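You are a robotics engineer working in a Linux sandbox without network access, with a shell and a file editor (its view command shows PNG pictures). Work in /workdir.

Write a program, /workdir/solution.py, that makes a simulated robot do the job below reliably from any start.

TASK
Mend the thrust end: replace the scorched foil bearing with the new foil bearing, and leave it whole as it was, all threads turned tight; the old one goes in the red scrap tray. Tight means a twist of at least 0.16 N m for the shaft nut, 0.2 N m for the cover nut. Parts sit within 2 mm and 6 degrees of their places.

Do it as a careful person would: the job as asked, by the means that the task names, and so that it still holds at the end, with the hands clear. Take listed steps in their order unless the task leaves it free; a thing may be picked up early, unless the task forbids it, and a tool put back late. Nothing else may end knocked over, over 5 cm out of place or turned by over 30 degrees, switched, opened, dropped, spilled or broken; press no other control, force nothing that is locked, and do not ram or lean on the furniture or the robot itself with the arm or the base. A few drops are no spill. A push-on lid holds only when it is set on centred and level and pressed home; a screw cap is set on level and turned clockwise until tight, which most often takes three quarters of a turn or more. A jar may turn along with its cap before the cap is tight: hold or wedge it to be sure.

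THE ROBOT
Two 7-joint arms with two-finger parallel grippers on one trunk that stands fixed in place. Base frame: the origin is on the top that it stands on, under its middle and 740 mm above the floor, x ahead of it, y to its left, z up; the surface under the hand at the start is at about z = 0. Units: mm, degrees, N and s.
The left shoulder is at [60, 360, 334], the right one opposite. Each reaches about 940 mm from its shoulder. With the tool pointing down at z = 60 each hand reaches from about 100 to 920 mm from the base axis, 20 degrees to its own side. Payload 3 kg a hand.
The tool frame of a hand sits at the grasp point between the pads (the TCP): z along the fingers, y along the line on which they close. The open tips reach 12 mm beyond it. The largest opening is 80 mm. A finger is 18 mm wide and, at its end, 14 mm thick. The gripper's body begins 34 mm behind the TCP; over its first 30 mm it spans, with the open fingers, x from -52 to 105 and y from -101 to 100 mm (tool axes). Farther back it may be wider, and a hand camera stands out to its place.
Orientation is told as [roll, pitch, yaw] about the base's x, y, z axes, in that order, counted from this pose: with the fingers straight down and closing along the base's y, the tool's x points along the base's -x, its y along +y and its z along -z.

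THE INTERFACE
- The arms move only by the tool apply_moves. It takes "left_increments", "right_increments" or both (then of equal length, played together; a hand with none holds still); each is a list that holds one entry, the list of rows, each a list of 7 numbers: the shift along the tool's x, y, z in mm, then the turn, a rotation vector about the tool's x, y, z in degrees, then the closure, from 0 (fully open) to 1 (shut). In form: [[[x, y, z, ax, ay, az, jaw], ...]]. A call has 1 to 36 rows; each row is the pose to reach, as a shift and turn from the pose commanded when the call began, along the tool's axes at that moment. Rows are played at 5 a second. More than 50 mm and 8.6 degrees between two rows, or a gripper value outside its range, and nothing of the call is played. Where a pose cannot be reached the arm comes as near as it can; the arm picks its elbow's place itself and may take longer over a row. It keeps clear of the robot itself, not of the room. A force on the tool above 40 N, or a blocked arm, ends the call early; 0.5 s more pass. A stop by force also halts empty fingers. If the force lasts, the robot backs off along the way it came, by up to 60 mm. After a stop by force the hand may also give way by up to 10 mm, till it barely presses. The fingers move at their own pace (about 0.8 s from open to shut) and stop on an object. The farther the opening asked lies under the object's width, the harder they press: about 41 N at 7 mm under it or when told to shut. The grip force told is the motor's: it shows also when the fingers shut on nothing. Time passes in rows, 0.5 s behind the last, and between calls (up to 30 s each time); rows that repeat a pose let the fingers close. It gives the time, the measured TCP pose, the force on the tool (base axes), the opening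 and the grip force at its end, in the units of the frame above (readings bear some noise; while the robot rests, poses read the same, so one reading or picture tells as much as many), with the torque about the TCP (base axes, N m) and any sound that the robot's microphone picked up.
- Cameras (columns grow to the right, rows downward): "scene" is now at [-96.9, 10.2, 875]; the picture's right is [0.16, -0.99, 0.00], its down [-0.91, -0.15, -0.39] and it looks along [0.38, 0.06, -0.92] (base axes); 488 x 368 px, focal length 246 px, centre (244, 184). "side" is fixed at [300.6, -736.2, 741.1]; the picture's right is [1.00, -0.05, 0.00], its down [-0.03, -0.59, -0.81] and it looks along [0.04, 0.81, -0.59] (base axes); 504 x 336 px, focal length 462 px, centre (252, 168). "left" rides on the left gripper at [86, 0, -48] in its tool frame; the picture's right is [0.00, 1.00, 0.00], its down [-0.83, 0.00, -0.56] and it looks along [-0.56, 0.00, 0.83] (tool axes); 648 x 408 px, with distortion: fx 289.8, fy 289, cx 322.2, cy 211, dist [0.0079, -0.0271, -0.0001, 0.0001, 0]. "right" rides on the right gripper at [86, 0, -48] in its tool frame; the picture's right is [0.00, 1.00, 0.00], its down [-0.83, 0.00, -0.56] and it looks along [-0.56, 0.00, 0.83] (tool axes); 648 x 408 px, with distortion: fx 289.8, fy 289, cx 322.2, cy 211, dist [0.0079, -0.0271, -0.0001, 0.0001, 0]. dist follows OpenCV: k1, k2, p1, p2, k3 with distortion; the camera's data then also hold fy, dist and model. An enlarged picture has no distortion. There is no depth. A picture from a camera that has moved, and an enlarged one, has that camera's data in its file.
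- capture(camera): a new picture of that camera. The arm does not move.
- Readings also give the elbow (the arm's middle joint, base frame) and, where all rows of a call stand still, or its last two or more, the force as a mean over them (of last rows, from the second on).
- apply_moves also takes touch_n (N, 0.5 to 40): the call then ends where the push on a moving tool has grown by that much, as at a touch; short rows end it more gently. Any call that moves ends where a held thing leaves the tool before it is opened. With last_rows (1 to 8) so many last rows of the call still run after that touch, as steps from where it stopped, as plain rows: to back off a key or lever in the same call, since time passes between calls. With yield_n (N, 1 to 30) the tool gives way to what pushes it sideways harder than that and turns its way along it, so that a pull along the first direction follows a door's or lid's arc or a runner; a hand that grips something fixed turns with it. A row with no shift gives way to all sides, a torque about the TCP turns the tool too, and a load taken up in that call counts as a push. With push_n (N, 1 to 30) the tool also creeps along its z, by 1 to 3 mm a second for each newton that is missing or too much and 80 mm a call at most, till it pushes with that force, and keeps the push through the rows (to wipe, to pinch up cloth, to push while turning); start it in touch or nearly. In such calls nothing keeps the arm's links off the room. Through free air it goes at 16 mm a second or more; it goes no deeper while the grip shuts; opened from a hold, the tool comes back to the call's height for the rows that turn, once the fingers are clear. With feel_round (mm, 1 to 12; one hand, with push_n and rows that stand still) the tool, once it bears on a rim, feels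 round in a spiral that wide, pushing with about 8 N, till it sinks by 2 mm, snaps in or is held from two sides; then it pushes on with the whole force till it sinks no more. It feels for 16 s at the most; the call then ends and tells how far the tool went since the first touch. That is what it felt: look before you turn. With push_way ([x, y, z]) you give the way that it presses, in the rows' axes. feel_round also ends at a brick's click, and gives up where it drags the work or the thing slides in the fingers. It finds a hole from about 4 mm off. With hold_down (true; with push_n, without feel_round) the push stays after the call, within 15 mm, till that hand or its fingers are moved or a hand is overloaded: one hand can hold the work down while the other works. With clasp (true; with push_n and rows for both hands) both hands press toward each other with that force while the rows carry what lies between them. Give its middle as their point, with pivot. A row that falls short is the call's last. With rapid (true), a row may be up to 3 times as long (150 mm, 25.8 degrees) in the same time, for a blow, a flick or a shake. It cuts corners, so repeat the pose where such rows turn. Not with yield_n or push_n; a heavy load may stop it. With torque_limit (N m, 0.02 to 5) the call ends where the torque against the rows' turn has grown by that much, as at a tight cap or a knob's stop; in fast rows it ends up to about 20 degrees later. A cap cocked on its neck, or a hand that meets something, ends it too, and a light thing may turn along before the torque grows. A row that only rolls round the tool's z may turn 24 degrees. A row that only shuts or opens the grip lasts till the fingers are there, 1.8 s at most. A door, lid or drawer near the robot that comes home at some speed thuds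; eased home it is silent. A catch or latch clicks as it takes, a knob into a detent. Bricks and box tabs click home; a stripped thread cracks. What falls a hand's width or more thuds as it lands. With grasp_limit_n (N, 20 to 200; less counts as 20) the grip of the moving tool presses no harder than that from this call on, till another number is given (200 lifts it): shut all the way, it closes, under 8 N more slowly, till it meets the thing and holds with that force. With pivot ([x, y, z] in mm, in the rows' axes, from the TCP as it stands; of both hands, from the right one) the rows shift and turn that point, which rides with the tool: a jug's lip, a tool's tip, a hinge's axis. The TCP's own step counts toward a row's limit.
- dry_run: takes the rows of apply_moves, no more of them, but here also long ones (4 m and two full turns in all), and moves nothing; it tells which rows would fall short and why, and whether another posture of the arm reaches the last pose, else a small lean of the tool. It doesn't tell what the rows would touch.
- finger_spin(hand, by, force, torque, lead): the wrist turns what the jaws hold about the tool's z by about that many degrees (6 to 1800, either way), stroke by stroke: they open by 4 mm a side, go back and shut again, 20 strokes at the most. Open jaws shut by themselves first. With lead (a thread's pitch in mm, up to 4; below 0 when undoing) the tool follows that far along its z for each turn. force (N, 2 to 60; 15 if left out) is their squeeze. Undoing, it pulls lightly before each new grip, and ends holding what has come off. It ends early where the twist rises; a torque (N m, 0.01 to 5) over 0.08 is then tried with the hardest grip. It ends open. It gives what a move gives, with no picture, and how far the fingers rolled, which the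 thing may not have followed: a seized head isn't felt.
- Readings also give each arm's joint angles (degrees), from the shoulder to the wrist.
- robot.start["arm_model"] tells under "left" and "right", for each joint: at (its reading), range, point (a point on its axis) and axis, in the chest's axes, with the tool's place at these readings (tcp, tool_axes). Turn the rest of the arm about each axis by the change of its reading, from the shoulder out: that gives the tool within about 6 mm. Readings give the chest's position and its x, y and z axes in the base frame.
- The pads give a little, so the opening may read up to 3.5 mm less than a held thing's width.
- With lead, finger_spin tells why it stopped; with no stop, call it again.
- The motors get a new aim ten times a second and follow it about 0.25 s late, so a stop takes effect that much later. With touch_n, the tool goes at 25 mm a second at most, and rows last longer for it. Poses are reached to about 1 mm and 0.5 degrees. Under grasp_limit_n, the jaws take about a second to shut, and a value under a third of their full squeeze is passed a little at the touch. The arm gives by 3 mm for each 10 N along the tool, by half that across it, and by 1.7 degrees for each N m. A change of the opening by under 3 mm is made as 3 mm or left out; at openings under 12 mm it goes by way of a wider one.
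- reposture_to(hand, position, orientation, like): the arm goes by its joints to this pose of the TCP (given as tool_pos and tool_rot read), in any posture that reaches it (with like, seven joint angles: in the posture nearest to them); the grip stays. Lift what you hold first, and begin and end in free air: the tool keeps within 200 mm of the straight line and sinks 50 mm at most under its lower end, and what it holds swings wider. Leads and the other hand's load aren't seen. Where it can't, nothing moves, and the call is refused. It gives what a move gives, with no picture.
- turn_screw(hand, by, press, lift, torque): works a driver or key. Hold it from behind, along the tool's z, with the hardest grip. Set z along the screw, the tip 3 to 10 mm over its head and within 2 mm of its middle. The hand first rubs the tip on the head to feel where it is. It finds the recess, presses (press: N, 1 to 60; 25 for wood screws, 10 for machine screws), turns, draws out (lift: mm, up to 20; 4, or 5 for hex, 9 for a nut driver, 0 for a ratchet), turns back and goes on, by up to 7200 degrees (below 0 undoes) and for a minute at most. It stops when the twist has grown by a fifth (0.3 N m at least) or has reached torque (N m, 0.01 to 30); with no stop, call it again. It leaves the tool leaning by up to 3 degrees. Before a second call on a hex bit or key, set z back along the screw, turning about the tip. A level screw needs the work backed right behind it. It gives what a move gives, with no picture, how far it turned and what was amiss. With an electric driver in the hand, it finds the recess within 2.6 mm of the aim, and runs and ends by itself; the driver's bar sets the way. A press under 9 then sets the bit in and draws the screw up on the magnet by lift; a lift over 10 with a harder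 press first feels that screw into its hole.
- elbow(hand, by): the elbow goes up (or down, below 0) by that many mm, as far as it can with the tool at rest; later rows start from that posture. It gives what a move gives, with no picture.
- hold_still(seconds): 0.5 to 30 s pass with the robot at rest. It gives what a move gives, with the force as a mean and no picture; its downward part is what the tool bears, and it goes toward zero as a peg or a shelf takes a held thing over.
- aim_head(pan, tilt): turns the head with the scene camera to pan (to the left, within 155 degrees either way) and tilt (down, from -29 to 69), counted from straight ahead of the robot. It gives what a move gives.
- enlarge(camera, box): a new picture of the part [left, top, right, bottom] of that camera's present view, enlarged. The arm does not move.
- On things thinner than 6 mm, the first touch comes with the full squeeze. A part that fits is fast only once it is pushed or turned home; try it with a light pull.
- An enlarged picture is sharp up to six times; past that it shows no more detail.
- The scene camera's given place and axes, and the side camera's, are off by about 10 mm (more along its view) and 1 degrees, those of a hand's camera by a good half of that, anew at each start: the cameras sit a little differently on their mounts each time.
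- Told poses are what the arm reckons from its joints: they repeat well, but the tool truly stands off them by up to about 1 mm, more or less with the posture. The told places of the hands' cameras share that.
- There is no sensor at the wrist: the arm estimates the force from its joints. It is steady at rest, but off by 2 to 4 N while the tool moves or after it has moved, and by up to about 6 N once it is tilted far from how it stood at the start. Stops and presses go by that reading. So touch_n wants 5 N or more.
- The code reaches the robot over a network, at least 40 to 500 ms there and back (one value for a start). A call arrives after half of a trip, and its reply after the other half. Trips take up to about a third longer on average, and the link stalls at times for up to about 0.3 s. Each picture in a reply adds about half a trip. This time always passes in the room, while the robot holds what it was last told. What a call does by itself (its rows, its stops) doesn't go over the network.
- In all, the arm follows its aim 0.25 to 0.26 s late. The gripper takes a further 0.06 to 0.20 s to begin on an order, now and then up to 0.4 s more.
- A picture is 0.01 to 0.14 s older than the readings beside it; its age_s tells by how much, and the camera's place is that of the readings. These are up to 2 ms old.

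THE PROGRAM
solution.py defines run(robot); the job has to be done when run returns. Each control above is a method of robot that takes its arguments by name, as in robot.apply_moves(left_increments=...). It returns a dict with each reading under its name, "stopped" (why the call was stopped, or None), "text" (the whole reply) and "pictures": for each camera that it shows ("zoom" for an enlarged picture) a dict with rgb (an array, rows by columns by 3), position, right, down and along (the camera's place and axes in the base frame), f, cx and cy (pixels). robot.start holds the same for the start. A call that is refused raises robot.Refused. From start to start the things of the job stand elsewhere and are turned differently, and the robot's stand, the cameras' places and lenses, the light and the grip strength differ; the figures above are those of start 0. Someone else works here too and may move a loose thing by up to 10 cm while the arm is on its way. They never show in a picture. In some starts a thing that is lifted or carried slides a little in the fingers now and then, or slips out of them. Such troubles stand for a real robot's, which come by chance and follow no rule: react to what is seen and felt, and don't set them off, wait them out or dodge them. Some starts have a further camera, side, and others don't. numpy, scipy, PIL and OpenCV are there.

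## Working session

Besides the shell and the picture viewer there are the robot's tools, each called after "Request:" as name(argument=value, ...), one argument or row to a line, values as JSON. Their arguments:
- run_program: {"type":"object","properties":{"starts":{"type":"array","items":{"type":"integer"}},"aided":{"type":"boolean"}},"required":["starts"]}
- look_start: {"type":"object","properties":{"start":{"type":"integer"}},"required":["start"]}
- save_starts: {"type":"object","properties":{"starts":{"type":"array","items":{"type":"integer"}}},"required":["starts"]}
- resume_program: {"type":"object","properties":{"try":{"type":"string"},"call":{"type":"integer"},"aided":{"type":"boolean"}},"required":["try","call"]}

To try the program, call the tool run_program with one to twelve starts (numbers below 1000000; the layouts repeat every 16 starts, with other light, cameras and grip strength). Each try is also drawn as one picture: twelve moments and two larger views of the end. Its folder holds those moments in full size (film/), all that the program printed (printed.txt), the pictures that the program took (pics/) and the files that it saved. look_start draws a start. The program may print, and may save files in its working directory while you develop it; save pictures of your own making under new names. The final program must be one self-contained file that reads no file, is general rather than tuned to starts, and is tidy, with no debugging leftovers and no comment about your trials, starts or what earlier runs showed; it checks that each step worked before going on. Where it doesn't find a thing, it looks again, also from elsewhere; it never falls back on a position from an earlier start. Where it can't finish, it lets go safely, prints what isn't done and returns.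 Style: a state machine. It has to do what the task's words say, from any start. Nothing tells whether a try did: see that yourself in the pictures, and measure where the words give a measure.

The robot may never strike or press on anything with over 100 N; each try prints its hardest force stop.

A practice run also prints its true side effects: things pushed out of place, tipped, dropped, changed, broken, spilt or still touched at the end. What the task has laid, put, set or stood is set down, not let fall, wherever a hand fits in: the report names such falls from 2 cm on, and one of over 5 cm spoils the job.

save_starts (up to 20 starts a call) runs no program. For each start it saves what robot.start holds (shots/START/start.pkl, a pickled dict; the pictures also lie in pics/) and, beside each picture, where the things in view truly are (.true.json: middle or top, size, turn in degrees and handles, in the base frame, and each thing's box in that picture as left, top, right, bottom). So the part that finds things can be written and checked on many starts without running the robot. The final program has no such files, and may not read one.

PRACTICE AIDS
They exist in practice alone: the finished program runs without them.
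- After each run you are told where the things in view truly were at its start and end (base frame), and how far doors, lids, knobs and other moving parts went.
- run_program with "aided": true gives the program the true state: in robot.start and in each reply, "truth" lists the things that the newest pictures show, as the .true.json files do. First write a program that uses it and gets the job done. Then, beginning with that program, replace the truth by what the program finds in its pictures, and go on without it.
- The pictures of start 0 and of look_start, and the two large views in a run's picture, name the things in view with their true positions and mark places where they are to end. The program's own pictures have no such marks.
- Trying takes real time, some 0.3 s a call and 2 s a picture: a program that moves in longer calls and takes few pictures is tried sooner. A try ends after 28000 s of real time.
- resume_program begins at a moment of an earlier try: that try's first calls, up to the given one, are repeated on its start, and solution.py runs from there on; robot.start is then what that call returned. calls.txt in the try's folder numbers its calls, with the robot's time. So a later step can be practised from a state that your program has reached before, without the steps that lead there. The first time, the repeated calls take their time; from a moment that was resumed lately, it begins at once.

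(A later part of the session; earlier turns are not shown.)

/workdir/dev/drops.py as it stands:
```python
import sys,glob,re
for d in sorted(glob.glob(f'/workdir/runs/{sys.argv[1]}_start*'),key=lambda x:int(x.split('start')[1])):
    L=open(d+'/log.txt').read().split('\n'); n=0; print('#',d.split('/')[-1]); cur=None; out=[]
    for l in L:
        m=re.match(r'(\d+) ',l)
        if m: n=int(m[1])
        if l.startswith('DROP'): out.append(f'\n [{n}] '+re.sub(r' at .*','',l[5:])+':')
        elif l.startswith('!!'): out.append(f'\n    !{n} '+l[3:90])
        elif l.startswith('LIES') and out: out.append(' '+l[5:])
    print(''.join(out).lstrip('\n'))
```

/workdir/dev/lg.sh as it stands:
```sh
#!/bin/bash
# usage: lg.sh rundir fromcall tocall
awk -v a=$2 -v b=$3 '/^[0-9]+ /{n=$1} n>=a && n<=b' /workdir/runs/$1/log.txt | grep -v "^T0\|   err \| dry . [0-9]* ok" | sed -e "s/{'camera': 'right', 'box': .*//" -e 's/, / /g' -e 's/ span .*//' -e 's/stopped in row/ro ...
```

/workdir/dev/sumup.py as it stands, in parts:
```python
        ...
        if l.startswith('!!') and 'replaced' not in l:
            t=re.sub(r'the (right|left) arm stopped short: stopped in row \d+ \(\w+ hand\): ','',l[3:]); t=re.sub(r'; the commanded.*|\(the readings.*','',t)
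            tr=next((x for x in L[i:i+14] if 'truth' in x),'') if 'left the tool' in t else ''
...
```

```bash
cd /workdir; for r in runs/024_start* runs/022_start*; do echo "# $r"; awk '/^== SEAT new/{f=1;next} /^==/{f=0} f' $r/log.txt | grep "touch_n\|push_n" | sed -e 's/, / /g' -e 's/stopped in row/row/; s/(right hand): //; s/the force on the tool changed by as much.*/TOUCH/; s/; the commanded pose.*//; s/the force on the tool passed its limit at/LIMIT/; s/(the readings.*//' | cut -c1-200; done; echo; grep -h "passed its limit" runs/02[1-4]_start*/log.txt | sed -e 's/, / /g' -e 's/stopped in row/row/; s/(right hand): //; s/the force on the tool passed its limit at/LIMIT/; s/(the readings.*//' | cut -c1-170
```

```text
# runs/024_start10
224 t=466.8 r n=36 {'touch_n': 8} p [310.8 20.7 102.2] [0.0 0.1 50.0] F [-0.1 -0.7 -1.7] Tz -0.21 w 49.5 g 51.8 
225 t=468.8 r n=18 {'touch_n': 8} p [310.5 20.8 96.0] [0.0 0.1 49.9] F [1.0 0.3 -3.2] Tz -0.18 w 49.5 g 52.3 ["row 7 TOUCH
227 t=473.0 r n=16 {'push_n': 14} p [311.0 21.1 84.2] [-0.1 -0.3 48.9] F [1.3 -0.9 8.9] Tz -0.49 w 49.5 g 52.1 
228 t=474.2 r n=5 {'touch_n': 8} p [311.0 21.1 84.2] [0.0 -0.2 49.1] F [-0.3 -1.0 -2.8] Tz -0.42 w 49.5 g 52.0 ["row 3 TOUCH
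# runs/024_start11
226 t=465.1 r n=36 {'touch_n': 8} p [310.8 120.5 103.6] [0.1 -0.1 129.8] F [-1.7 -1.6 -2.8] Tz 0.15 w 49.0 g 48.6 
227 t=466.7 r n=18 {'touch_n': 8} p [310.5 120.5 99.7] [0.1 -0.1 129.7] F [-2.5 -0.3 -4.6] Tz 0.1 w 49.0 g 49.1 ["row 5 TOUCH
229 t=470.8 r n=16 {'push_n': 14} p [310.6 120.8 84.5] [-0.1 0.0 129.5] F [-1.3 -6.7 13.9] Tz -0.02 w 48.7 g 47.6 
230 t=471.6 r n=4 {'touch_n': 8} p [310.5 120.8 84.5] [0.0 -0.1 129.8] F [-2.0 -1.3 -2.9] Tz 0.11 w 48.7 g 48.1 ["row 1 TOUCH
# runs/024_start13
288 t=611.2 r n=36 {'touch_n': 8} p [260.5 -29.9 103.6] [0.1 -0.1 50.4] F [-3.0 3.4 -1.9] Tz 0.22 w 48.6 g 44.8 
289 t=614.0 r n=18 {'touch_n': 8} p [260.8 -29.7 94.1] [0.2 -0.2 50.4] F [-1.7 3.2 -4.9] Tz 0.05 w 48.6 g 44.5 ["row 10 TOUCH
291 t=617.5 r n=16 {'push_n': 14} p [260.5 -29.0 84.4] [0.0 -0.1 53.1] F [-0.8 1.8 -3.6] Tz 0.08 w 48.6 g 44.7 ['row 12 LIMIT 40 N 
292 t=618.9 r n=5 {'touch_n': 8} p [260.5 -29.0 84.4] [0.0 -0.2 53.1] F [-1.2 1.3 -3.1] Tz 0.0 w 48.6 g 44.8 ["row 3 TOUCH
# runs/024_start14
240 t=475.9 r n=36 {'touch_n': 8} p [309.7 19.9 102.2] [0.1 -0.1 130.4] F [0.4 -0.6 -2.3] Tz 0.06 w 49.6 g 45.0 
241 t=477.8 r n=18 {'touch_n': 8} p [310.5 20.6 96.3] [0.1 -0.2 130.4] F [0.5 -0.9 -3.0] Tz 0.14 w 49.6 g 44.6 ["row 7 TOUCH
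243 t=481.8 r n=16 {'push_n': 14} p [310.3 20.9 83.2] [-0.2 0.1 129.7] F [-1.3 -5.2 9.8] Tz -0.31 w 49.3 g 44.1 
244 t=483.0 r n=5 {'touch_n': 8} p [310.3 20.9 83.2] [-0.2 0.0 129.9] F [1.3 -0.9 -5.3] Tz -0.03 w 49.3 g 44.2 ["row 3 TOUCH
# runs/024_start15
285 t=549.4 r n=36 {'touch_n': 8} p [310.2 19.6 102.9] [-0.1 -0.2 50.2] F [-1.1 0.2 -1.1] Tz 0.03 w 49.6 g 47.0 
286 t=552.0 r n=18 {'touch_n': 8} p [310.2 20.0 93.3] [-0.1 -0.1 50.2] F [0.1 1.1 -2.0] Tz 0.03 w 49.6 g 47.0 ["row 9 TOUCH
288 t=556.1 r n=16 {'push_n': 14} p [310.0 20.0 83.1] [0.0 -0.6 54.5] F [-0.9 -2.2 -1.0] Tz -0.03 w 49.6 g 47.1 ['row 14 LIMIT 78 N 
289 t=557.6 r n=5 {'touch_n': 8} p [310.1 20.0 83.1] [0.0 -0.6 54.5] F [-0.5 -3.1 -1.2] Tz -0.03 w 49.6 g 46.6 ["row 4 TOUCH
# runs/024_start4
224 t=459.1 r n=36 {'touch_n': 8} p [309.8 20.6 101.9] [0.0 0.2 130.3] F [-1.4 2.5 -0.2] Tz -0.04 w 49.3 g 50.1 
225 t=462.9 r n=18 {'touch_n': 8} p [309.7 20.7 84.2] [0.0 0.2 130.3] F [0.4 2.0 -0.2] Tz -0.03 w 49.3 g 50.5 ["row 16 TOUCH
# runs/024_start7
304 t=545.9 r n=36 {'touch_n': 8} p [259.5 -30.0 102.6] [0.2 0.0 50.3] F [0.5 -0.4 -2.9] Tz 0.0 w 49.1 g 39.4 
305 t=547.2 r n=18 {'touch_n': 8} p [259.5 -29.8 100.0] [0.2 0.0 50.3] F [0.2 0.2 -1.4] Tz -0.1 w 49.1 g 39.7 ["row 4 TOUCH
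307 t=551.3 r n=16 {'push_n': 14} p [260.2 -29.2 84.2] [0.0 -0.4 49.8] F [-5.5 -6.3 21.3] Tz -0.05 w 48.8 g 38.8 
308 t=552.0 r n=5 {'touch_n': 8} p [260.2 -29.2 84.3] [0.0 -0.3 49.9] F [0.4 1.6 -5.0] Tz 0.0 w 48.8 g 38.8 ["row 1 TOUCH
# runs/022_start0
226 t=451.3 r n=36 {'touch_n': 8} p [260.4 -30.3 102.4] [0.1 0.0 129.6] F [-0.3 0.5 -0.7] Tz 0.01 w 49.0 g 41.2 
227 t=453.5 r n=18 {'touch_n': 8} p [260.2 -29.9 94.5] [0.1 -0.1 129.6] F [0.1 0.6 -2.8] Tz 0.06 w 49.0 g 40.9 ["row 8 TOUCH
229 t=456.8 r n=16 {'push_n': 14} p [260.0 -30.0 84.6] [-0.1 0.2 125.0] F [1.0 -0.1 -3.5] Tz -0.07 w 49.0 g 41.1 ['row 13 LIMIT 44 N 
261 t=508.2 r n=36 {'touch_n': 8} p [259.4 -29.8 102.8] [0.1 0.1 49.8] F [-1.1 -0.2 0.3] Tz -0.01 w 49.3 g 40.7 
262 t=511.9 r n=18 {'touch_n': 8} p [259.6 -30.0 84.7] [0.0 0.1 49.7] F [1.4 0.1 -1.9] Tz -0.01 w 49.3 g 41.0 ["row 16 TOUCH
# runs/022_start1
238 t=503.8 r n=36 {'touch_n': 8} p [309.7 18.8 102.5] [-0.1 0.0 129.9] F [1.6 -0.3 -2.1] Tz -0.01 w 48.9 g 45.9 
239 t=507.5 r n=18 {'touch_n': 8} p [310.4 19.0 84.8] [-0.1 0.0 129.9] F [1.0 0.9 -1.8] Tz 0.01 w 48.9 g 45.3 ["row 15 TOUCH
# runs/022_start2
254 t=534.0 r n=36 {'touch_n': 8} p [259.4 -31.1 103.1] [0.1 -0.2 130.1] F [-2.3 -0.6 -0.2] Tz -0.22 w 49.0 g 42.1 
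255 t=538.1 r n=18 {'touch_n': 8} p [259.9 -31.3 84.7] [0.1 -0.2 130.1] F [-1.3 -0.5 -0.1] Tz -0.22 w 49.0 g 41.8 ["row 17 TOUCH
# runs/022_start3
258 t=616.8 r n=36 {'touch_n': 8} p [261.1 -29.5 102.3] [0.1 0.3 -129.9] F [-0.4 -1.1 -1.1] Tz 0.22 w 49.7 g 37.2 
259 t=619.2 r n=18 {'touch_n': 8} p [260.7 -28.9 96.4] [0.0 0.4 -129.9] F [-0.3 2.8 -2.5] Tz 0.11 w 49.7 g 37.1 ["row 7 TOUCH
261 t=624.3 r n=16 {'push_n': 14} p [260.9 -28.7 84.4] [0.0 0.3 -130.6] F [-0.2 4.2 9.0] Tz 0.12 w 49.7 g 37.2 
262 t=625.6 r n=6 {'touch_n': 8} p [260.9 -28.7 84.4] [0.0 0.2 -130.1] F [-1.1 2.1 -3.0] Tz 0.03 w 49.7 g 36.9 ["row 2 TOUCH
# runs/022_start6
235 t=506.3 r n=36 {'touch_n': 8} p [259.4 -29.6 102.4] [0.0 0.0 130.2] F [0.7 0.9 -2.3] Tz -0.18 w 49.7 g 37.6 
236 t=508.5 r n=18 {'touch_n': 8} p [260.4 -29.5 96.7] [-0.1 0.0 130.2] F [0.8 2.2 -4.6] Tz -0.03 w 49.7 g 37.7 ["row 7 TOUCH
238 t=512.9 r n=16 {'push_n': 14} p [259.2 -27.8 83.9] [0.5 0.1 129.4] F [-3.7 -0.8 13.4] Tz -0.32 w 48.9 g 35.2 
239 t=514.1 r n=5 {'touch_n': 8} p [259.2 -27.8 84.0] [0.4 0.1 129.6] F [0.1 0.9 -4.6] Tz 0.07 w 48.9 g 35.9 ["row 2 TOUCH
# runs/022_start8
233 t=469.8 r n=36 {'touch_n': 8} p [260.6 -30.5 103.3] [0.0 -0.1 129.8] F [-0.4 1.7 -2.1] Tz -0.11 w 49.6 g 45.0 
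234 t=472.3 r n=18 {'touch_n': 8} p [260.8 -30.8 95.4] [-0.1 -0.1 129.9] F [0.5 0.0 -4.3] Tz -0.05 w 49.6 g 45.0 ["row 9 TOUCH
236 t=476.3 r n=16 {'push_n': 14} p [261.3 -30.9 84.2] [0.0 -0.3 129.3] F [-5.0 -3.1 18.1] Tz -0.31 w 49.4 g 44.3 
237 t=477.3 r n=5 {'touch_n': 8} p [261.3 -30.9 84.2] [0.0 -0.3 129.5] F [-0.9 -0.1 -2.6] Tz 0.03 w 49.4 g 44.4 ["row 2 TOUCH

229 t=456.8 r n=16 {'push_n': 14} p [260.0 -30.0 84.6] [-0.1 0.2 125.0] F [1.0 -0.1 -3.5] Tz -0.07 w 49.0 g 41.1 ['row 13 LIMIT 44 N 
!! seat (new bearing): LIMIT 44 N
326 t=628.7 r n=15  p [260.2 -29.2 119.8] [0.1 -0.2 67.4] F [1.0 0.4 1.4] Tz 0.04 w 24.8 g 40.7 ['row 11 LIMIT 40 N 
!! tighten (shaft nut): LIMIT 40 N
521 t=918.1 r n=15  p [259.7 23.4 141.7] [0.0 0.3 120.5] F [1.3 0.1 1.4] Tz 0.2 w 24.8 g 40.4 ['row 9 LIMIT 40 N 
!! tighten (left cover nut): LIMIT 40 N
119 t=273.3 r n=19 {'touch_n': 8} p [290.5 -180.7 15.3] [-0.1 0.0 109.8] F [-0.5 -0.2 1.1] Tz -0.05 w 24.8 g 42.5 ['row 12 LIMIT 40 N 
!! stow (left cover nut): LIMIT 40 N
126 t=282.5 r n=19 {'touch_n': 8} p [289.6 -180.0 15.1] [-0.1 0.0 109.8] F [-0.9 -0.4 2.7] Tz -0.17 w 24.8 g 41.8 ['row 12 LIMIT 40 N 
!! stow (left cover nut): LIMIT 40 N
133 t=291.8 r n=19 {'touch_n': 8} p [289.9 -180.0 15.0] [-0.1 0.0 109.9] F [-1.1 -0.5 -0.1] Tz -0.19 w 24.8 g 41.6 ['row 12 LIMIT 40 N 
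!! stow (left cover nut): LIMIT 40 N
344 t=614.1 r n=7  p [-12.6 167.0 88.9] [0.3 9.6 126.5] F [-3.1 0.2 -1.4] Tz 0.09 w 41.9 g 0.0 ['row 7 LIMIT 88 N 
!! fetch (cover): LIMIT 88 N
384 t=654.1 r n=4  p [-12.2 169.9 62.4] [0.0 -10.4 150.1] F [-0.1 -2.3 2.2] Tz -0.09 w 42.0 g 0.3 ['row 4 LIMIT 41 N 
!! fetch (cover): LIMIT 41 N
420 t=690.7 r n=4  p [2.2 161.1 57.5] [-0.1 -9.9 158.1] F [1.5 0.0 1.1] Tz -0.19 w 42.0 g 0.0 ['row 4 LIMIT 74 N 
!! fetch (cover): LIMIT 74 N
446 t=731.1 r n=4  p [27.3 152.2 62.5] [0.4 10.1 156.2] F [0.0 0.5 2.0] Tz -0.04 w 32.3 g 0.8 ['row 4 LIMIT 40 N 
!! fetch (cover): LIMIT 40 N
490 t=805.8 r n=4  p [82.8 118.9 73.0] [0.2 19.9 -179.6] F [-1.2 0.6 -1.8] Tz -0.02 w 41.8 g 0.0 ['row 4 LIMIT 83 N 
!! fetch (cover): LIMIT 83 N
1301 t=2001.7 r n=4  p [395.8 45.4 53.6] [-0.2 30.0 -140.0] F [1.4 -1.6 -2.5] Tz 0.23 w 53.0 g 41.1 ['the right forearm leant on something up to 24 N' 'hardest press of b
!! stow (runner): LIMIT 40 N
562 t=1049.0 r n=17 {'touch_n': 8} p [249.1 -130.6 14.7] [0.1 -20.1 -147.9] F [1.3 1.3 -1.0] Tz -0.13 w 61.7 g 0.1 ['row 17 LIMIT 40 N 
259 t=546.0 r n=12  p [353.8 -170.6 96.8] [-1.3 -0.4 130.0] F [-1.2 -0.8 0.2] Tz -0.11 w 35.3 g 0.2 ['row 12 LIMIT 79 N 
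291 t=617.5 r n=16 {'push_n': 14} p [260.5 -29.0 84.4] [0.0 -0.1 53.1] F [-0.8 1.8 -3.6] Tz 0.08 w 48.6 g 44.7 ['row 12 LIMIT 40 N 
288 t=556.1 r n=16 {'push_n': 14} p [310.0 20.0 83.1] [0.0 -0.6 54.5] F [-0.9 -2.2 -1.0] Tz -0.03 w 49.6 g 47.1 ['row 14 LIMIT 78 N 
326 t=582.3 r n=32 {'touch_n': 8} p [259.4 -30.2 104.8] [0.0 -0.1 50.5] F [-0.4 0.3 -0.3] Tz -0.05 w 23.4 g 40.5 ['row 29 LIMIT 41 N 
```

```bash
cd /workdir; grep -h "feel_round" runs/02[2-4]_start*/log.txt | sed -e 's/, / /g' -e 's/stopped in row/row/; s/(right hand): //; s/; the commanded pose.*//' | cut -c1-260; echo; dev/lg.sh 024_start7 270 283 200
```

```text
363 t=691.3 r n=2 {'push_n': 14 'feel_round': 3} p [260.4 -30.5 142.9] [-0.1 -0.1 90.0] F [-0.8 -0.5 -2.2] Tz -0.07 w 25.8 g 41.0 ['the right tool went since the first touch: [0.5 -1.4 -0.1]' 'row 2 it sank and bears again or is held from two sides
338 t=706.0 r n=2 {'push_n': 14 'feel_round': 3} p [258.9 -31.5 142.6] [0.0 -0.2 90.0] F [-0.4 -0.6 -1.3] Tz -0.07 w 25.9 g 42.2 ['the right tool went since the first touch: [-1.6 -0.7 -0.1]' 'row 2 it sank and bears again or is held from two sides
392 t=908.2 r n=2 {'push_n': 14 'feel_round': 3} p [260.3 -30.8 142.9] [0.1 0.4 89.7] F [-5.7 1.3 11.6] Tz -0.23 w 26.0 g 37.3 ['the right tool went since the first touch: [-0.4 -1.2 -1.0]']
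337 t=683.4 r n=2 {'push_n': 14 'feel_round': 3} p [309.8 20.4 143.0] [-0.1 0.1 89.5] F [0.8 -1.6 -1.6] Tz -0.08 w 25.9 g 51.8 ['the right tool went since the first touch: [-0.5 0.2 -0.3]' 'row 2 it sank and bears again or is held from two sides
268 t=531.3 r n=2 {'push_n': 12 'feel_round': 3} p [310.7 119.9 126.5] [0.1 0.0 137.7] F [-1.6 -3.1 -0.5] Tz 0.09 w 24.8 g 48.4 ['the right tool went since the first touch: [0.0 0.0 0.0]' 'row 2 it sank and bears again or is held from two sides
330 t=687.2 r n=2 {'push_n': 12 'feel_round': 3} p [258.4 -29.3 126.7] [0.1 -0.1 133.6] F [-0.8 -1.3 1.5] Tz 0.05 w 24.7 g 44.8 ['the right tool went since the first touch: [-2.2 0.9 -4.7]' 'row 2 it sank and bears again or is held from two sides
402 t=848.8 r n=2 {'push_n': 12 'feel_round': 3} p [259.2 -83.7 147.7] [-0.1 0.3 -110.9] F [-0.1 0.3 0.3] Tz 0.14 w 25.1 g 45.3 ['the right tool went since the first touch: [-2.0 -0.5 -12.1]' 'row 2 it sank and bears again or is held from two sides
453 t=975.2 r n=2 {'push_n': 12 'feel_round': 3} p [259.2 21.8 148.3] [-0.2 0.4 -101.9] F [-1.0 0.0 -1.1] Tz 0.11 w 24.7 g 44.9 ['the right tool went since the first touch: [0.0 0.0 -0.3]' 'row 2 it sank and bears again or is held from two sides
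372 t=733.1 r n=2 {'push_n': 14 'feel_round': 3} p [309.4 20.0 142.4] [0.0 0.0 89.6] F [-0.3 -0.3 -2.0] Tz -0.07 w 25.9 g 46.8 ['the right tool went since the first touch: [-1.0 -0.2 -0.1]' 'row 2 it sank and bears again or is held from two sides
326 t=655.6 r n=2 {'push_n': 12 'feel_round': 3} p [311.0 -34.0 148.4] [0.1 0.0 127.9] F [0.8 3.2 2.5] Tz -0.02 w 24.8 g 50.5 ['the right tool went since the first touch: [1.0 -1.7 -12.0]' 'row 2 it sank and bears again or is held from two sides

271 t=489.3 r n=18 p [371.3 -310.6 235.8] [-0.1 0.1 -46.0] F [0.3 -0.5 -0.2] Tz 0.09 w 61.6 g 0.2 
272 enlarge 
 truth new foil bearing [371.0 -311.0 15.0] [0.0 30.0] yaw 1.0 tilt 0
 fit NEW_BEARING [ 370.52 -310.61 0. ] yaw -1.7 tilt 0.0 score 0.45 moved [-0.48 -0.38 0. ] g38 2.3s
 fit NEW_BEARING [ 370.62 -310.6 0.66] yaw -1.7 tilt 0.3 score 0.48 moved [0.11 0.01 0.66] g1 0.3s
LIES new(371,-311,15)t0
== FETCH new bearing t 489.3 real 636
274 t=493.3 r n=2 p [371.3 -310.6 235.8] [-0.1 0.1 -46.0] F [0.2 -0.6 -0.3] Tz 0.11 w 61.6 g 0.0 
275 t=497.1 r n=15 p [370.8 -310.3 119.6] [0.1 0.1 30.2] F [0.2 -1.0 0.4] Tz -0.04 w 61.6 g 0.0 
276 enlarge 
 truth new foil bearing [371.0 -311.0 15.0] [0.0 30.0] yaw 1.0 tilt 0
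 fit NEW_BEARING [ 370.34 -310.86 0. ] yaw -1.7 tilt 0.0 score 0.55 moved [-0.17 -0.26 0. ] g1 0.1s
277 t=499.2 r n=4 p [368.8 -309.8 78.1] [0.3 0.2 30.1] F [-0.4 -0.1 -1.3] Tz 0.0 w 61.6 g 0.0 ["row 3 the arm was blocked (arm near the robot's body)
!! fetch (new bearing): the arm was blocked
== RECOVER new bearing t 499.2 real 644
278 t=500.3 r n=0 {'seconds': 0.5} p [368.8 -309.7 78.2] [0.3 0.2 30.1] F [-0.4 0.0 -1.2] Tz -0.02 w 61.6 g 0.1 
279 t=501.5 r n=2 p [368.8 -309.7 78.1] [0.3 0.2 30.1] F [-0.5 -0.1 -1.4] Tz -0.02 w 67.5 g 0.0 
280 t=502.5 r n=2 p [368.7 -309.8 79.1] [0.3 0.2 30.1] F [-0.3 -0.8 -1.2] Tz -0.02 w 67.5 g 0.1 
== SEARCH new bearing t 502.5 real 646
281 t=503.5 r n=2 p [368.6 -309.7 79.0] [0.3 0.2 30.1] F [-0.4 -0.7 -1.3] Tz 0.0 w 61.6 g 0.2 
283 t=506.7 r n=10 p [334.9 -359.9 280.0] [0.0 0.0 54.1] F [0.4 -0.8 -0.5] Tz -0.18 w 61.6 g 0.0 
```

```bash
cd /workdir; python dev/drops.py 023 | cut -c1-900; dev/lg.sh 023_start0 470 530 170 | grep -v " dry " | head -70
```

```text
# 023_start0
    !68 unscrew (right cover nut): the held thing left the tool
 [90] right cover nut tilted: right(345,-204,8)t0
 [143] left cover nut tilted:
    !153 MOVED leaflet [552.0, 11.0, 133.0] [554.0, 11.0, 133.0] left(365,-59,8)t0
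 [167] cover tilted:
    !177 MOVED leaflet [554.0, 11.0, 133.0] [577.0, 8.0, 133.0] cover(385,601,41)t139WRONG[465.0, 144.0, 40.0]t180
 [249] shaft nut tilted: shaft(314,111,8)t0
 [273] runner tilted: runne(318,311,15)t137
 [298] scorched bearing tilted: scorc(315,142,15)t180?
    !341 MOVED red scrap tray [205.0, 213.0, 18.0] [196.0, 222.0, 18.0] scorc(195,209,19)t180
 [373] new bearing tilted: new(351,-232,15)t180? new(384,224,15)t0?
 [424] new bearing plain: new(380,222,15)t0? runne(400,51,14)t136 runne(400,50,14)t136 runne(400,51,14)t136 runne(400,51,14)t136 runne(400,50,15)t136 runne(400,50,14)t136 runne(400,50,15)t136 runne(401,51,14)t136 runne(399,50,15)t136 runne(400,51,15)t136 runne(400,51,15)t136 runne(401,51,15)t136 runne(400,51,15)t136 runne(401,50,15)t136 runne(401,51,14)t136 runne(401,51,14)t137 runne(401,50,15)t136 runne(400,51,14)t136 runne(400,51,14)t136 runne(400,51,14)t136 runne(400,50,15)t136 runne(400,51,14)t136 runne(400,51,15)t136 runne(400,51,15)t136 runne(400,51,15)t136 runne(400,51,14)t136 runne(400,51,15)t136 runne(400,51,15)t136 runne(401,51,14)t137 runne(400,51,14)t136 runne(400,50,14)t136
    !1244 fetch (runner): the held thing left the tool runne(404,37,10)t180
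    !1263 fetch (runner): the fingers met something on the way down runne(404,37,9)t180
    !1289 stow (runner): the arm was blocked
    !1295 stow (runner): the arm was blocked
    !1301 stow (runner): the force on the tool passed its limit at 40 N
    !1307 stow (runner): the arm was blocked
    !1313 stow (runner): the arm was blocked
    !1317 give_up (runner): the arm was blocked
    !1317 Not done: the runner is in the hand; the shaft nut is lying loose; the cover is lying l
    !1318 retire (runner): the arm was blocked
# 023_start1
 [74] right cover nut tilted: right(310,72,135)t0
    !101 stow (right cover nut): the held thing left the tool right(309,72,136)t0
    !126 stow (right cover nut): the held thing left the tool right(310,72,135)t1
    !151 stow (right cover nut): the held thing left the tool right(310,72,136)t0
    !176 stow (right cover nut): the held thing left the tool right(-10,26,11)t50WRONG[267.0, 83.0, 23.0]t90
 [227] left cover nut tilted: left(313,112,7)t29WRONG[313.0, 115.0, 13.0]t150
 [256] cover tilted: cover(415,-134,34)t89
 [307] shaft nut tilted:
    !317 MOVED red scrap tray [300.0, 340.0, 18.0] [304.0, 357.0, 18.0] shaft(299,269,6)t1
 [330] runner plain: runne(348,187,10)t0
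 [352] scorched bearing plain: scorc(322,-25,95)t90WRONG[310.0, 20.0, 83.0]t2
    !367 fetch (scorched bearing): neither hand can get at it scorc(310,20,83)t2
 [413] new bearing tilted: new(196,159,14)t179
    !433 the new bearing is not where it was new(196,158,15)t180
    !451 fetch (new bearing): the held thing left the tool new(197,159,15)t180 new(293,-107,13)t1
 [500] new bearing tilted: new(336,-114,14)t179 new(250,-131,13)t179
    !541 fetch (new bearing): neither hand can get at it new(250,-131,13)t179
    !562 fetch (new bearing): the fingers met something on the way down new(250,-131,15)t180 new(298,-104,14)t1
    !611 seat (new bearing): the held thing left the tool new(301,-197,15)t180 new(261,-141,21)t64 new(255,-130,14)t0
 [720] runner plain:
    !728 MOVED leaflet [616.0, 35.0, 133.0] [618.0, 35.0, 133.0] runne(479,94,14)t136
    !758 fetch (runner): neither hand can get at it runne(479,94,15)t137
    !773 fetch (runner): neither hand can get at it runne(480,94,14)t137
    !788 fetch (runner): neither hand can get at it runne(480,94,15)t137
    !803 fetch (runner): neither hand can get at it runne(480,94,15)t137
    !818 fetch (runner): neither hand can get at it
    !818 Not done: the runner is lying loose; the shaft nut is lying loose; the cover is lying l
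# 023_start3
    !71 plan (right cover nut): the held thing left the tool right(162,122,8)t0
 [116] left cover nut plain: left(260,24,141)t1
 [166] cover tilted: cover(245,587,54)t137WRONG[264.0, -634.0, 35.0]t89
 [246] shaft nut tilted: shaft(210,-144,8)t180
 [270] runner tilted: runne(390,-193,9)t0
 [295] scorched bearing tilted:
    !314 search (scorched bearing): it is nowhere to be seen
    !330 search (scorched bearing): it is nowhere to be seen
    !346 search (scorched bearing): it is nowhere to be seen
    !362 search (scorched bearing): it is nowhere to be seen
    !378 search (scorched bearing): it is nowhere to be seen
    !378 Not done: the scorched bearing is not found; the new bearing is lying loose; the runner
# 023_start5
 [72] right cover nut tilted: right(418,309,8)t0
 [123] left cover nut tilted:
    !133 MOVED red scrap tray [300.0, 340.0, 18.0] [300.0, 343.0, 18.0] left(309,263,8)t0
 [145] cover tilted:
    !155 MOVED leaflet [520.0, -72.0, 133.0] [530.0, -71.0, 133.0] cover(4,243,41)t148WRONG[393.0, -270.0, 34.0]t90
 [199] shaft nut tilted: shaft(333,185,7)t0
 [221] runner plain: runne(280,-142,10)t0
 [243] scorched bearing plain: scorc(338,-181,21)t64
    !264 fetch (scorched bearing): the fingers met something on the way down scorc(373,-282,12)t96WRONG[339.0, -181.0, 22.0]t65
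    !280 the scorched bearing is not where it was scorc(338,-181,22)t65
    !297 fetch (scorched bearing): the fingers met something on the way down scorc(338,-181,22)t65
    !316 fetch (scorched bearing): the fingers met something on the way down scorc(338,-181,22)t65
    !335 fetch (scorched bearing): the fingers met something on the way down scorc(338,-181,21)t64
    !354 fetch (scorched bearing): the fingers met something on the way down
    !354 Not done: the scorched bearing is lying loose; the new bearing is lying loose; the runn
# 023_start9
 [75] right cover nut tilted: right(505,25,8)t0
 [127] left cover nut tilted: left(412,-104,8)t180?
 [151] cover tilted: cover(41,230,45)t148?
 [202] shaft nut plain: shaft(198,620,8)t39?
 [258] runner plain: runne(284,-267,10)t0?
 [279] scorched bearing plain: scorc(355,570,8)t28?
    !358 fetch (scorched bearing): the views from the hand do not agree scorc(323,49,70)t109?
    !390 fetch (scorched bearing): neither hand can get at it scorc(302,570,8)t28?
    !470 fetch (scorched bearing): the views from the hand do not agree scorc(323,51,63)t108?
    !503 fetch (scorched bearing): neither hand can get at it scorc(336,565,8)t25?
    !539 fetch (scorched bearing): the views from the hand do not agree
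    !539 Not done: the scorched bearing is lying loose; the new bearing is lying loose; the runn
# 023_start12
 [69] right cover nut plain: right(391,46,8)t180?
 [117] left cover nut tilted: left(363,-42,7)t178?
 [153] cover tilted: cover(312,-296,40)t0?
 [202] shaft nut plain: shaft(316,-128,6)t1?
 [225] runner tilted: runne(431,138,10)t0?
 [251] scorched bearing tilted: scorc(243,52,101)t65?
    !283 the scorched bearing is not where it was scorc(252,34,107)t58?
    !295 the scorched bearing is not where it was scorc(256,38,103)t56?
    !308 the scorched bearing is not where it was scorc(252,38,110)t55?
    !320 the scorched bearing is not where it was scorc(250,49,99)t55?
    !332 the scorched bearing is not where it was scorc(260,48,102)t58?
    !344 the scorched bearing is not where it was scorc(262,61,90)t57?
    !387 the scorched bearing is not where it was scorc(250,-317,25)t90?
    !425 fetch (scorched bearing): the arm was blocked scorc(272,-333,18)t69?
    !499 fetch (scorched bearing): neither hand can get at it scorc(66,-288,22)t65?
    !593 fetch (scorched bearing): neither hand can get at it scorc(230,98,25)t70?
    !617 the scorched bearing is not where it was scorc(231,623,25)t90?
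    !629 fetch (scorched bearing): neither hand can get at it
    !640 search (scorched bearing): out of reach scorc(254,68,74)t57?
    !662 the scorched bearing is not where it was scorc(262,58,92)t57?
    !710 the scorched bearing is not where it was scorc(264,38,115)t57?
    !722 the scorched bearing is not where it was scorc(250,-317,25)t90?
    !768 fetch (scorched bearing): the views from the hand do not agree
    !768 Not done: the scorched bearing is lying loose; the new bearing is lying loose; the runn
471 t=867.7 r n=15 p [395.1 49.9 70.7] [-0.2 0.2 10.0] F [0.3 0.2 -0.2] Tz 0.16 w 52.7 g 40.4 
472 capture {'camera': 'right'}
 truth thrust runner [399.0 51.0 61.0] [28.0 94.0] yaw 54.0 tilt 137
473 t=869.2 r n=4 p [395.6 50.1 39.6] [-0.2 0.2 10.0] F [1.5 -1.4 -2.1] Tz -0.01 w 52.7 g 40.4 
474 t=872.4 r n=19 {'touch_n': 8} p [395.9 50.6 25.4] [-0.2 0.2 10.0] F [1.3 0.6 1.5] Tz -0.02 w 52.7 g 40.4 ["row 13 TOUCH
475 t=873.6 r n=2 p [395.9 50.6 25.3] [-0.2 0.2 10.0] F [1.6 1.1 0.9] Tz -0.01 w 65.6 g 0.1 
476 t=875.1 r n=5 p [395.7 50.0 75.0] [-0.2 0.2 10.0] F [1.4 0.8 -1.5] Tz -0.06 w 65.6 g 0.0 
== SEARCH runner t 875.1 real 1061
477 t=876.1 r n=2 p [395.7 50.1 74.8] [-0.2 0.2 10.0] F [1.5 0.9 -1.4] Tz -0.06 w 65.6 g 0.1 
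479 t=880.1 r n=16 p [400.8 -9.7 280.1] [-0.1 -0.2 95.7] F [0.9 0.0 -0.5] Tz -0.03 w 65.6 g 0.1 
480 capture {'camera': 'right'}
 truth thrust runner [400.0 51.0 15.0] [-18.0 48.0] yaw 54.0 tilt 136
 hints [397.5 55. 0. ] [265. 612.5 0. ] [222.5 610. 0. ] [272.5 35. 70. ] [345. -92.5 8. ]
481 enlarge 
 truth thrust runner [400.0 51.0 15.0] [-18.0 48.0] yaw 54.0 tilt 136
 fit RUNNER [393.08 49.65 22.62] yaw 100.8 tilt 135.0 score 0.43 moved [-4.42 -5.35 22.62] g20 0.8s
 fit RUNNER [392.93 50.85 20.23] yaw 100.8 tilt 136.6 score 0.46 moved [-0.15 1.2 -2.39] g1 0.1s
483 t=885.9 r n=18 p [399.9 51.0 129.8] [0.2 0.0 -4.1] F [3.9 0.0 -0.1] Tz 0.05 w 65.6 g 0.2 
484 enlarge 
 truth thrust runner [400.0 51.0 15.0] [-18.0 48.0] yaw 54.0 tilt 136
 fit RUNNER [392.81 49.72 22.62] yaw 101.6 tilt 135.0 score 0.39 moved [-7.21 -1.26 22.62] g20 1.4s
 fit RUNNER [392.89 50.01 21.68] yaw 101.6 tilt 136.5 score 0.49 moved [ 0.08 0.29 -0.94] g1 0.2s
LIES runne(400,51,14)t136
== FETCH runner t 885.9 real 1075
486 t=888.9 r n=2 p [399.9 50.9 129.8] [0.2 0.0 -4.1] F [4.0 0.1 -0.1] Tz 0.05 w 65.6 g 0.0 
487 t=890.9 r n=7 p [395.0 50.6 129.7] [-0.2 -0.1 10.5] F [0.8 -0.3 -0.1] Tz 0.01 w 65.6 g 0.1 
488 enlarge 
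 truth thrust runner [400.0 51.0 15.0] [-18.0 48.0] yaw 54.0 tilt 136
 fit RUNNER [393.28 49.78 21.68] yaw 102.1 tilt 136.5 score 0.56 moved [ 0.39 -0.23 0. ] g1 0.2s
489 t=892.5 r n=4 p [394.6 49.9 64.3] [-0.2 -0.1 11.0] F [1.4 -1.0 -0.6] Tz -0.06 w 65.6 g 0.0 
490 enlarge 
 truth thrust runner [400.0 51.0 15.0] [-18.0 48.0] yaw 54.0 tilt 136
 fit RUNNER [392.69 49.79 21.68] yaw 101.0 tilt 136.5 score 0.55 moved [-0.59 0.01 0. ] g1 0.1s
491 t=893.6 r n=2 p [394.6 49.8 64.3] [-0.2 -0.1 10.2] F [1.6 -1.1 -0.4] Tz 0.0 w 65.6 g 0.1 
492 t=897.4 r n=16 {'touch_n': 8} p [394.8 50.3 24.6] [-0.2 -0.1 10.2] F [1.9 -0.4 -1.3] Tz 0.08 w 65.6 g 0.1 
493 t=898.7 r n=2 p [394.8 50.3 24.7] [-0.2 -0.1 10.2] F [2.0 -0.6 -1.4] Tz 0.07 w 52.7 g 41.5 
494 t=900.1 r n=4 p [394.7 50.0 39.4] [-0.2 -0.1 10.2] F [1.4 0.3 -0.7] Tz -0.04 w 52.7 g 40.9 
== STOW runner t 900.1 real 1087
496 t=901.6 r n=4 p [395.4 49.3 70.2] [-0.1 0.3 10.1] F [1.4 0.0 -0.6] Tz -0.08 w 52.7 g 40.7 
497 capture {'camera': 'right'}
 truth thrust runner [400.0 50.0 61.0] [28.0 94.0] yaw 53.0 tilt 137
498 t=903.2 r n=4 p [395.1 49.4 39.3] [-0.1 0.3 10.1] F [1.6 -0.5 -1.1] Tz 0.08 w 52.7 g 41.2 
499 t=906.6 r n=19 {'touch_n': 8} p [395.2 49.9 24.6] [-0.1 0.3 10.1] F [1.5 -1.4 1.3] Tz 0.11 w 52.7 g 40.9 ["row 14 TOUCH
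500 t=907.7 r n=2 p [395.5 49.2 24.4] [-0.1 0.3 10.1] F [1.1 -1.5 1.1] Tz 0.13 w 65.6 g 0.1 
501 t=909.3 r n=5 p [395.5 49.3 74.1] [0.0 0.2 10.1] F [1.9 -0.6 0.2] Tz 0.03 w 65.6 g 0.1 
== SEARCH runner t 909.3 real 1098
502 t=910.3 r n=2 p [395.6 49.3 74.0] [0.0 0.2 10.1] F [1.8 -0.6 0.0] Tz 0.05 w 65.6 g 0.0 
504 t=914.2 r n=16 p [399.9 -11.2 279.9] [0.0 -0.2 96.0] F [0.8 0.9 0.7] Tz -0.08 w 65.6 g 0.0 
505 capture {'camera': 'right'}
 truth thrust runner [400.0 50.0 15.0] [-18.0 48.0] yaw 54.0 tilt 136
 hints [397.5 55. 0. ] [265. 612.5 0. ] [522.5 615. 0. ] [272.5 35. 70. ] [227.5 27.5 70. ]
506 enlarge 
 truth thrust runner [400.0 50.0 15.0] [-18.0 48.0] yaw 54.0 tilt 136
 fit RUNNER [393.63 48.83 22.62] yaw 100.4 tilt 135.0 score 0.43 moved [-3.87 -6.17 22.62] g20 0.8s
 fit RUNNER [393.42 49.88 20.48] yaw 100.4 tilt 136.5 score 0.46 moved [-0.22 1.05 -2.14] g1 0.1s
508 t=920.0 r n=18 p [400.5 50.1 130.1] [0.1 0.3 -4.2] F [1.5 0.0 0.9] Tz 0.04 w 65.6 g 0.1 
509 enlarge 
 truth thrust runner [400.0 50.0 15.0] [-18.0 48.0] yaw 54.0 tilt 136
 fit RUNNER [393.44 48.83 22.62] yaw 101.0 tilt 135.0 score 0.38 moved [-7.15 -1.28 22.62] g20 1.3s
 fit RUNNER [393.33 49.18 21.6 ] yaw 101.0 tilt 136.5 score 0.48 moved [-0.1 0.35 -1.02] g1 0.2s
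LIES runne(400,50,14)t136
== FETCH runner t 920.0 real 1109
511 t=922.7 r n=2 p [400.5 50.1 130.1] [0.1 0.3 -4.2] F [1.5 -0.1 1.0] Tz 0.04 w 65.6 g 0.0 
512 t=924.7 r n=7 p [395.1 49.5 129.6] [0.1 0.0 10.5] F [1.3 -0.6 0.8] Tz 0.0 w 65.6 g 0.0 
513 enlarge 
 truth thrust runner [400.0 50.0 15.0] [-18.0 48.0] yaw 54.0 tilt 136
 fit RUNNER [393.38 49.19 21.6 ] yaw 100.9 tilt 136.5 score 0.56 moved [0.04 0.01 0. ] g1 0.1s
514 t=926.3 r n=4 p [395.8 49.8 64.3] [0.1 0.0 10.4] F [1.8 0.1 0.3] Tz 0.06 w 65.6 g 0.0 
515 enlarge 
 truth thrust runner [400.0 50.0 15.0] [-18.0 48.0] yaw 54.0 tilt 136
```

```bash
cd /workdir; dev/lg.sh 023_start5 254 266 190 | grep -v " dry " | head -30; echo; dev/lg.sh 023_start0 1270 1303 260 | grep -v " dry " | head -50;  echo; dev/lg.sh 023_start1 552 562 190 | grep -v " dry " | head -30
```

```text
255 t=510.9 r n=18 p [337.8 -180.7 139.8] [-0.1 0.2 176.7] F [-0.5 0.3 3.0] Tz -0.01 w 62.0 g 0.1 
256 enlarge 
 truth scorched foil bearing [339.0 -181.0 22.0] [-9.0 54.0] yaw -137.0 tilt 65
 fit OLD_BEARING [ 344.48 -169.37 15.88] yaw -29.0 tilt 65.0 score 0.35 moved [ 6.63 12.17 15.88] g38 3.3s
 fit OLD_BEARING [ 345.17 -168.51 13.65] yaw -29.0 tilt 67.2 score 0.36 moved [ 0.7 0.86 -2.22] g1 0.5s
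 fit OLD_BEARING [ 344.57 -169.4 14.69] yaw -34.2 tilt 64.3 score 0.39 moved [6.73 9.54 7.65] g162 3.7s
LIES scorc(338,-181,21)t64
== FETCH scorched bearing t 510.9 real 603
258 t=520.1 r n=2 p [337.9 -180.7 139.8] [-0.1 0.2 176.7] F [-0.6 0.2 3.0] Tz -0.01 w 62.0 g 0.1 
259 t=525.2 r n=22 p [332.5 -190.5 140.3] [0.2 -20.0 60.5] F [-0.3 0.1 1.8] Tz -0.01 w 62.0 g 0.1 
260 enlarge 
 truth scorched foil bearing [339.0 -181.0 22.0] [-9.0 54.0] yaw -137.0 tilt 65
 fit OLD_BEARING [ 345.35 -168.68 14.69] yaw -34.6 tilt 64.3 score 0.50 moved [0.78 0.72 0. ] g1 0.3s
261 t=527.3 r n=4 p [333.2 -190.1 75.0] [0.1 -19.9 60.1] F [-2.1 0.7 2.6] Tz 0.0 w 62.0 g 0.0 
262 enlarge 
 truth scorched foil bearing [339.0 -181.0 22.0] [-9.0 54.0] yaw -137.0 tilt 65
 fit OLD_BEARING [ 345.42 -168.16 14.69] yaw -33.8 tilt 64.3 score 0.46 moved [0.07 0.52 0. ] g1 0.2s
263 t=528.8 r n=2 p [333.1 -190.2 75.0] [0.2 -20.0 60.5] F [-1.8 0.8 2.6] Tz 0.08 w 62.0 g 0.0 
264 t=533.3 r n=18 {'touch_n': 8} p [333.9 -190.4 36.6] [-0.8 -19.8 61.0] F [-2.1 -0.5 2.5] Tz -0.16 w 62.0 g 0.0 ["row 18 TOUCH
!! fetch (scorched bearing): the fingers met something on the way down
== RECOVER scorched bearing t 533.3 real 620
265 t=534.5 r n=0 {'seconds': 0.5} p [333.4 -190.3 36.7] [-0.5 -19.9 60.8] F [-1.7 0.8 1.7] Tz 0.0 w 62.0 g 0.0 
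266 t=535.8 r n=2 p [333.8 -189.7 36.3] [-0.3 -19.7 60.8] F [-0.4 1.1 3.3] Tz 0.08 w 68.0 g 0.0 

1270 capture {'camera': 'right'}
 truth thrust runner [404.0 37.0 10.0] [0.0 20.0] yaw 52.0 tilt 180
 hints [405. 37.5 0. ] [577.5 617.5 0. ] [522.5 615. 0. ] [272.5 35. 70. ] [345. -97.5 8. ]
1271 enlarge 
 truth thrust runner [404.0 37.0 10.0] [0.0 20.0] yaw 52.0 tilt 180
 fit RUNNER [404.11 36.9 20. ] yaw -0.4 tilt 180.0 score 0.51 moved [-0.89 -0.6 20. ] g20 0.7s
 fit RUNNER [404.11 38.51 16.43] yaw -0.4 tilt 178.9 score 0.53 moved [ 0. 1.61 -3.57] g1 0.1s
1273 t=1966.5 r n=18 p [404.0 36.8 129.6] [0.0 -0.1 -6.0] F [0.1 0.2 1.7] Tz 0.07 w 66.3 g 0.0 
1274 enlarge 
 truth thrust runner [404.0 37.0 10.0] [0.0 20.0] yaw 52.0 tilt 180
 fit RUNNER [403.9 37.08 20. ] yaw 0.9 tilt 180.0 score 0.49 moved [-0.21 0.18 20. ] g20 1.4s
 fit RUNNER [404.06 37.21 19.29] yaw 0.9 tilt 179.7 score 0.54 moved [ 0.17 0.13 -0.71] g1 0.3s
LIES runne(404,37,9)t180
== FETCH runner t 1966.5 real 2089
1276 t=1969.4 r n=2 p [404.0 36.8 129.6] [0.0 -0.1 -6.0] F [0.1 0.2 1.8] Tz 0.08 w 66.3 g 0.0 
1277 t=1971.6 r n=8 p [403.2 37.6 109.2] [0.1 -9.9 -16.3] F [1.5 1.3 -0.2] Tz -0.01 w 66.3 g 0.1 
1278 enlarge 
 truth thrust runner [404.0 37.0 10.0] [0.0 20.0] yaw 52.0 tilt 180
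 fit RUNNER [404.13 36.9 19.29] yaw 0.9 tilt 179.7 score 0.53 moved [ 0.07 -0.31 0. ] g1 0.1s
1279 t=1973.2 r n=4 p [403.4 36.8 44.2] [0.1 -9.9 -16.3] F [3.0 -0.5 1.5] Tz 0.03 w 66.3 g 0.1 
1280 enlarge 
 truth thrust runner [404.0 37.0 10.0] [0.0 20.0] yaw 52.0 tilt 180
 fit RUNNER [404.06 36.97 19.29] yaw 0.9 tilt 179.7 score 0.46 moved [-0.08 0.08 0. ] g1 0.1s
1281 t=1974.3 r n=2 p [403.4 36.7 44.3] [0.1 -9.9 -16.3] F [3.1 -0.5 1.3] Tz 0.03 w 66.3 g 0.1 
1282 t=1976.9 r n=10 {'touch_n': 8} p [403.3 36.7 20.9] [0.1 -9.9 -16.3] F [2.3 0.4 1.2] Tz 0.05 w 66.3 g 0.1 
1283 t=1978.3 r n=2 p [403.2 36.7 21.0] [0.1 -9.9 -16.3] F [2.3 0.4 1.4] Tz 0.05 w 53.0 g 40.7 
1284 t=1979.7 r n=4 p [403.2 36.9 36.3] [0.1 -9.9 -16.3] F [1.2 0.6 -0.5] Tz -0.04 w 53.0 g 41.3 
== STOW runner t 1979.7 real 2100
1286 t=1987.7 r n=36 p [394.7 46.0 80.7] [-0.2 30.0 -140.4] F [-0.5 0.0 1.1] Tz 0.15 w 53.0 g 41.5 
1287 t=1988.7 r n=2 p [394.5 46.0 68.9] [-0.2 30.0 -140.5] F [0.1 1.6 -2.4] Tz 0.17 w 53.0 g 41.0 
1288 capture {'camera': 'right'}
 truth thrust runner [400.0 50.0 60.0] [30.0 90.0] yaw -67.0 tilt 140
1289 t=1990.0 r n=4 p [395.4 46.3 58.6] [0.3 29.7 -139.8] F [1.6 1.0 -0.6] Tz 0.27 w 53.0 g 40.7 ['the right forearm leant on something up to 65 N' 'row 4 the arm was blocked (forearm on something outside)
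!! stow (runner): the arm was blocked
== RECOVER runner t 1990.0 real 2110
1290 t=1991.1 r n=0 {'seconds': 0.5} p [395.3 46.3 58.7] [0.3 29.7 -139.8] F [1.8 1.0 -0.5] Tz 0.27 w 53.0 g 40.9 ['the right forearm leant on something up to 6 N']
1291 t=1992.3 r n=3 p [395.3 45.9 80.1] [0.3 29.7 -139.7] F [1.4 -0.2 -0.6] Tz 0.16 w 53.0 g 41.1 ['the right forearm leant on something up to 5 N']
== STOW runner t 1992.3 real 2112
1293 t=1993.6 r n=3 p [394.6 45.5 69.6] [-0.2 30.0 -140.0] F [1.7 -1.1 -0.9] Tz 0.35 w 53.0 g 40.9 
1294 capture {'camera': 'right'}
 truth thrust runner [400.0 49.0 61.0] [31.0 91.0] yaw -67.0 tilt 140
1295 t=1995.8 r n=4 p [401.8 39.6 65.7] [-0.2 30.0 -140.0] F [1.7 0.6 -2.1] Tz 0.09 w 53.0 g 40.7 ['the right forearm leant on something up to 101 N' 'hardest press of base trunk or arm so far: 68 N' 'row 4 the arm was blocked
!! stow (runner): the arm was blocked
== RECOVER runner t 1995.8 real 2116
1296 t=1996.9 r n=0 {'seconds': 0.5} p [401.8 39.8 65.7] [-0.2 30.0 -140.0] F [1.7 0.9 -2.3] Tz 0.09 w 53.0 g 41.0 ['hardest press of base trunk or arm so far: 68 N']
1297 t=1998.1 r n=3 p [402.1 39.1 84.1] [-0.2 30.0 -140.0] F [1.3 1.7 -1.1] Tz 0.15 w 53.0 g 40.7 ['hardest press of base trunk or arm so far: 68 N']
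== STOW runner t 1998.1 real 2117
1299 t=2000.3 r n=7 p [394.1 45.3 69.2] [-0.2 30.0 -140.0] F [1.6 0.5 -0.9] Tz 0.21 w 53.0 g 41.0 ['hardest press of base trunk or arm so far: 68 N']
1300 capture {'camera': 'right'}
 truth thrust runner [399.0 50.0 60.0] [30.0 91.0] yaw -67.0 tilt 140

553 t=1029.2 r n=18 p [249.8 -133.0 140.0] [0.0 0.1 -4.9] F [2.4 0.2 0.1] Tz -0.08 w 61.7 g 0.0 
554 enlarge 
 truth new foil bearing [250.0 -130.0 15.0] [0.0 30.0] yaw -83.0 tilt 180
 fit NEW_BEARING [ 249.77 -131.58 30. ] yaw -2.4 tilt 180.0 score 0.42 moved [-0.17 0.71 30. ] g38 2.2s
 fit NEW_BEARING [ 250.32 -131.66 28.36] yaw -2.3 tilt 178.9 score 0.50 moved [ 0.55 -0.08 -1.64] g1 0.2s
LIES new(250,-131,13)t179
== FETCH new bearing t 1029.2 real 1113
556 t=1033.5 r n=2 p [249.8 -133.1 140.1] [0.0 0.1 -4.9] F [2.6 0.3 0.1] Tz -0.09 w 61.7 g 0.0 
557 t=1041.3 r n=35 p [251.7 -130.7 119.1] [0.1 -20.1 -147.9] F [-0.2 0.6 -1.1] Tz 0.0 w 61.7 g 0.0 
558 enlarge 
 truth new foil bearing [250.0 -130.0 15.0] [0.0 30.0] yaw -83.0 tilt 180
 fit NEW_BEARING [ 249.01 -131.94 28.36] yaw -2.3 tilt 178.9 score 0.41 moved [-1.31 -0.28 0. ] g1 0.1s
559 t=1043.2 r n=4 p [250.0 -131.4 53.9] [0.1 -20.1 -147.9] F [0.2 -0.3 0.8] Tz -0.18 w 61.7 g 0.0 
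560 enlarge 
 truth new foil bearing [250.0 -130.0 15.0] [0.0 30.0] yaw -83.0 tilt 180
 fit NEW_BEARING [ 247.75 -131.73 28.36] yaw -2.3 tilt 178.9 score 0.26 moved [-1.26 0.22 0. ] g1 0.1s
561 t=1044.7 r n=2 p [249.2 -130.7 53.6] [0.1 -20.1 -147.9] F [0.7 -1.5 0.8] Tz -0.32 w 61.7 g 0.1 
562 t=1049.0 r n=17 {'touch_n': 8} p [249.1 -130.6 14.7] [0.1 -20.1 -147.9] F [1.3 1.3 -1.0] Tz -0.13 w 61.7 g 0.1 ['row 17 the force on the tool passed its limit at 40 N (the readings are f
!! fetch (new bearing): the fingers met something on the way down
== RECOVER new bearing t 1049.0 real 1127
```

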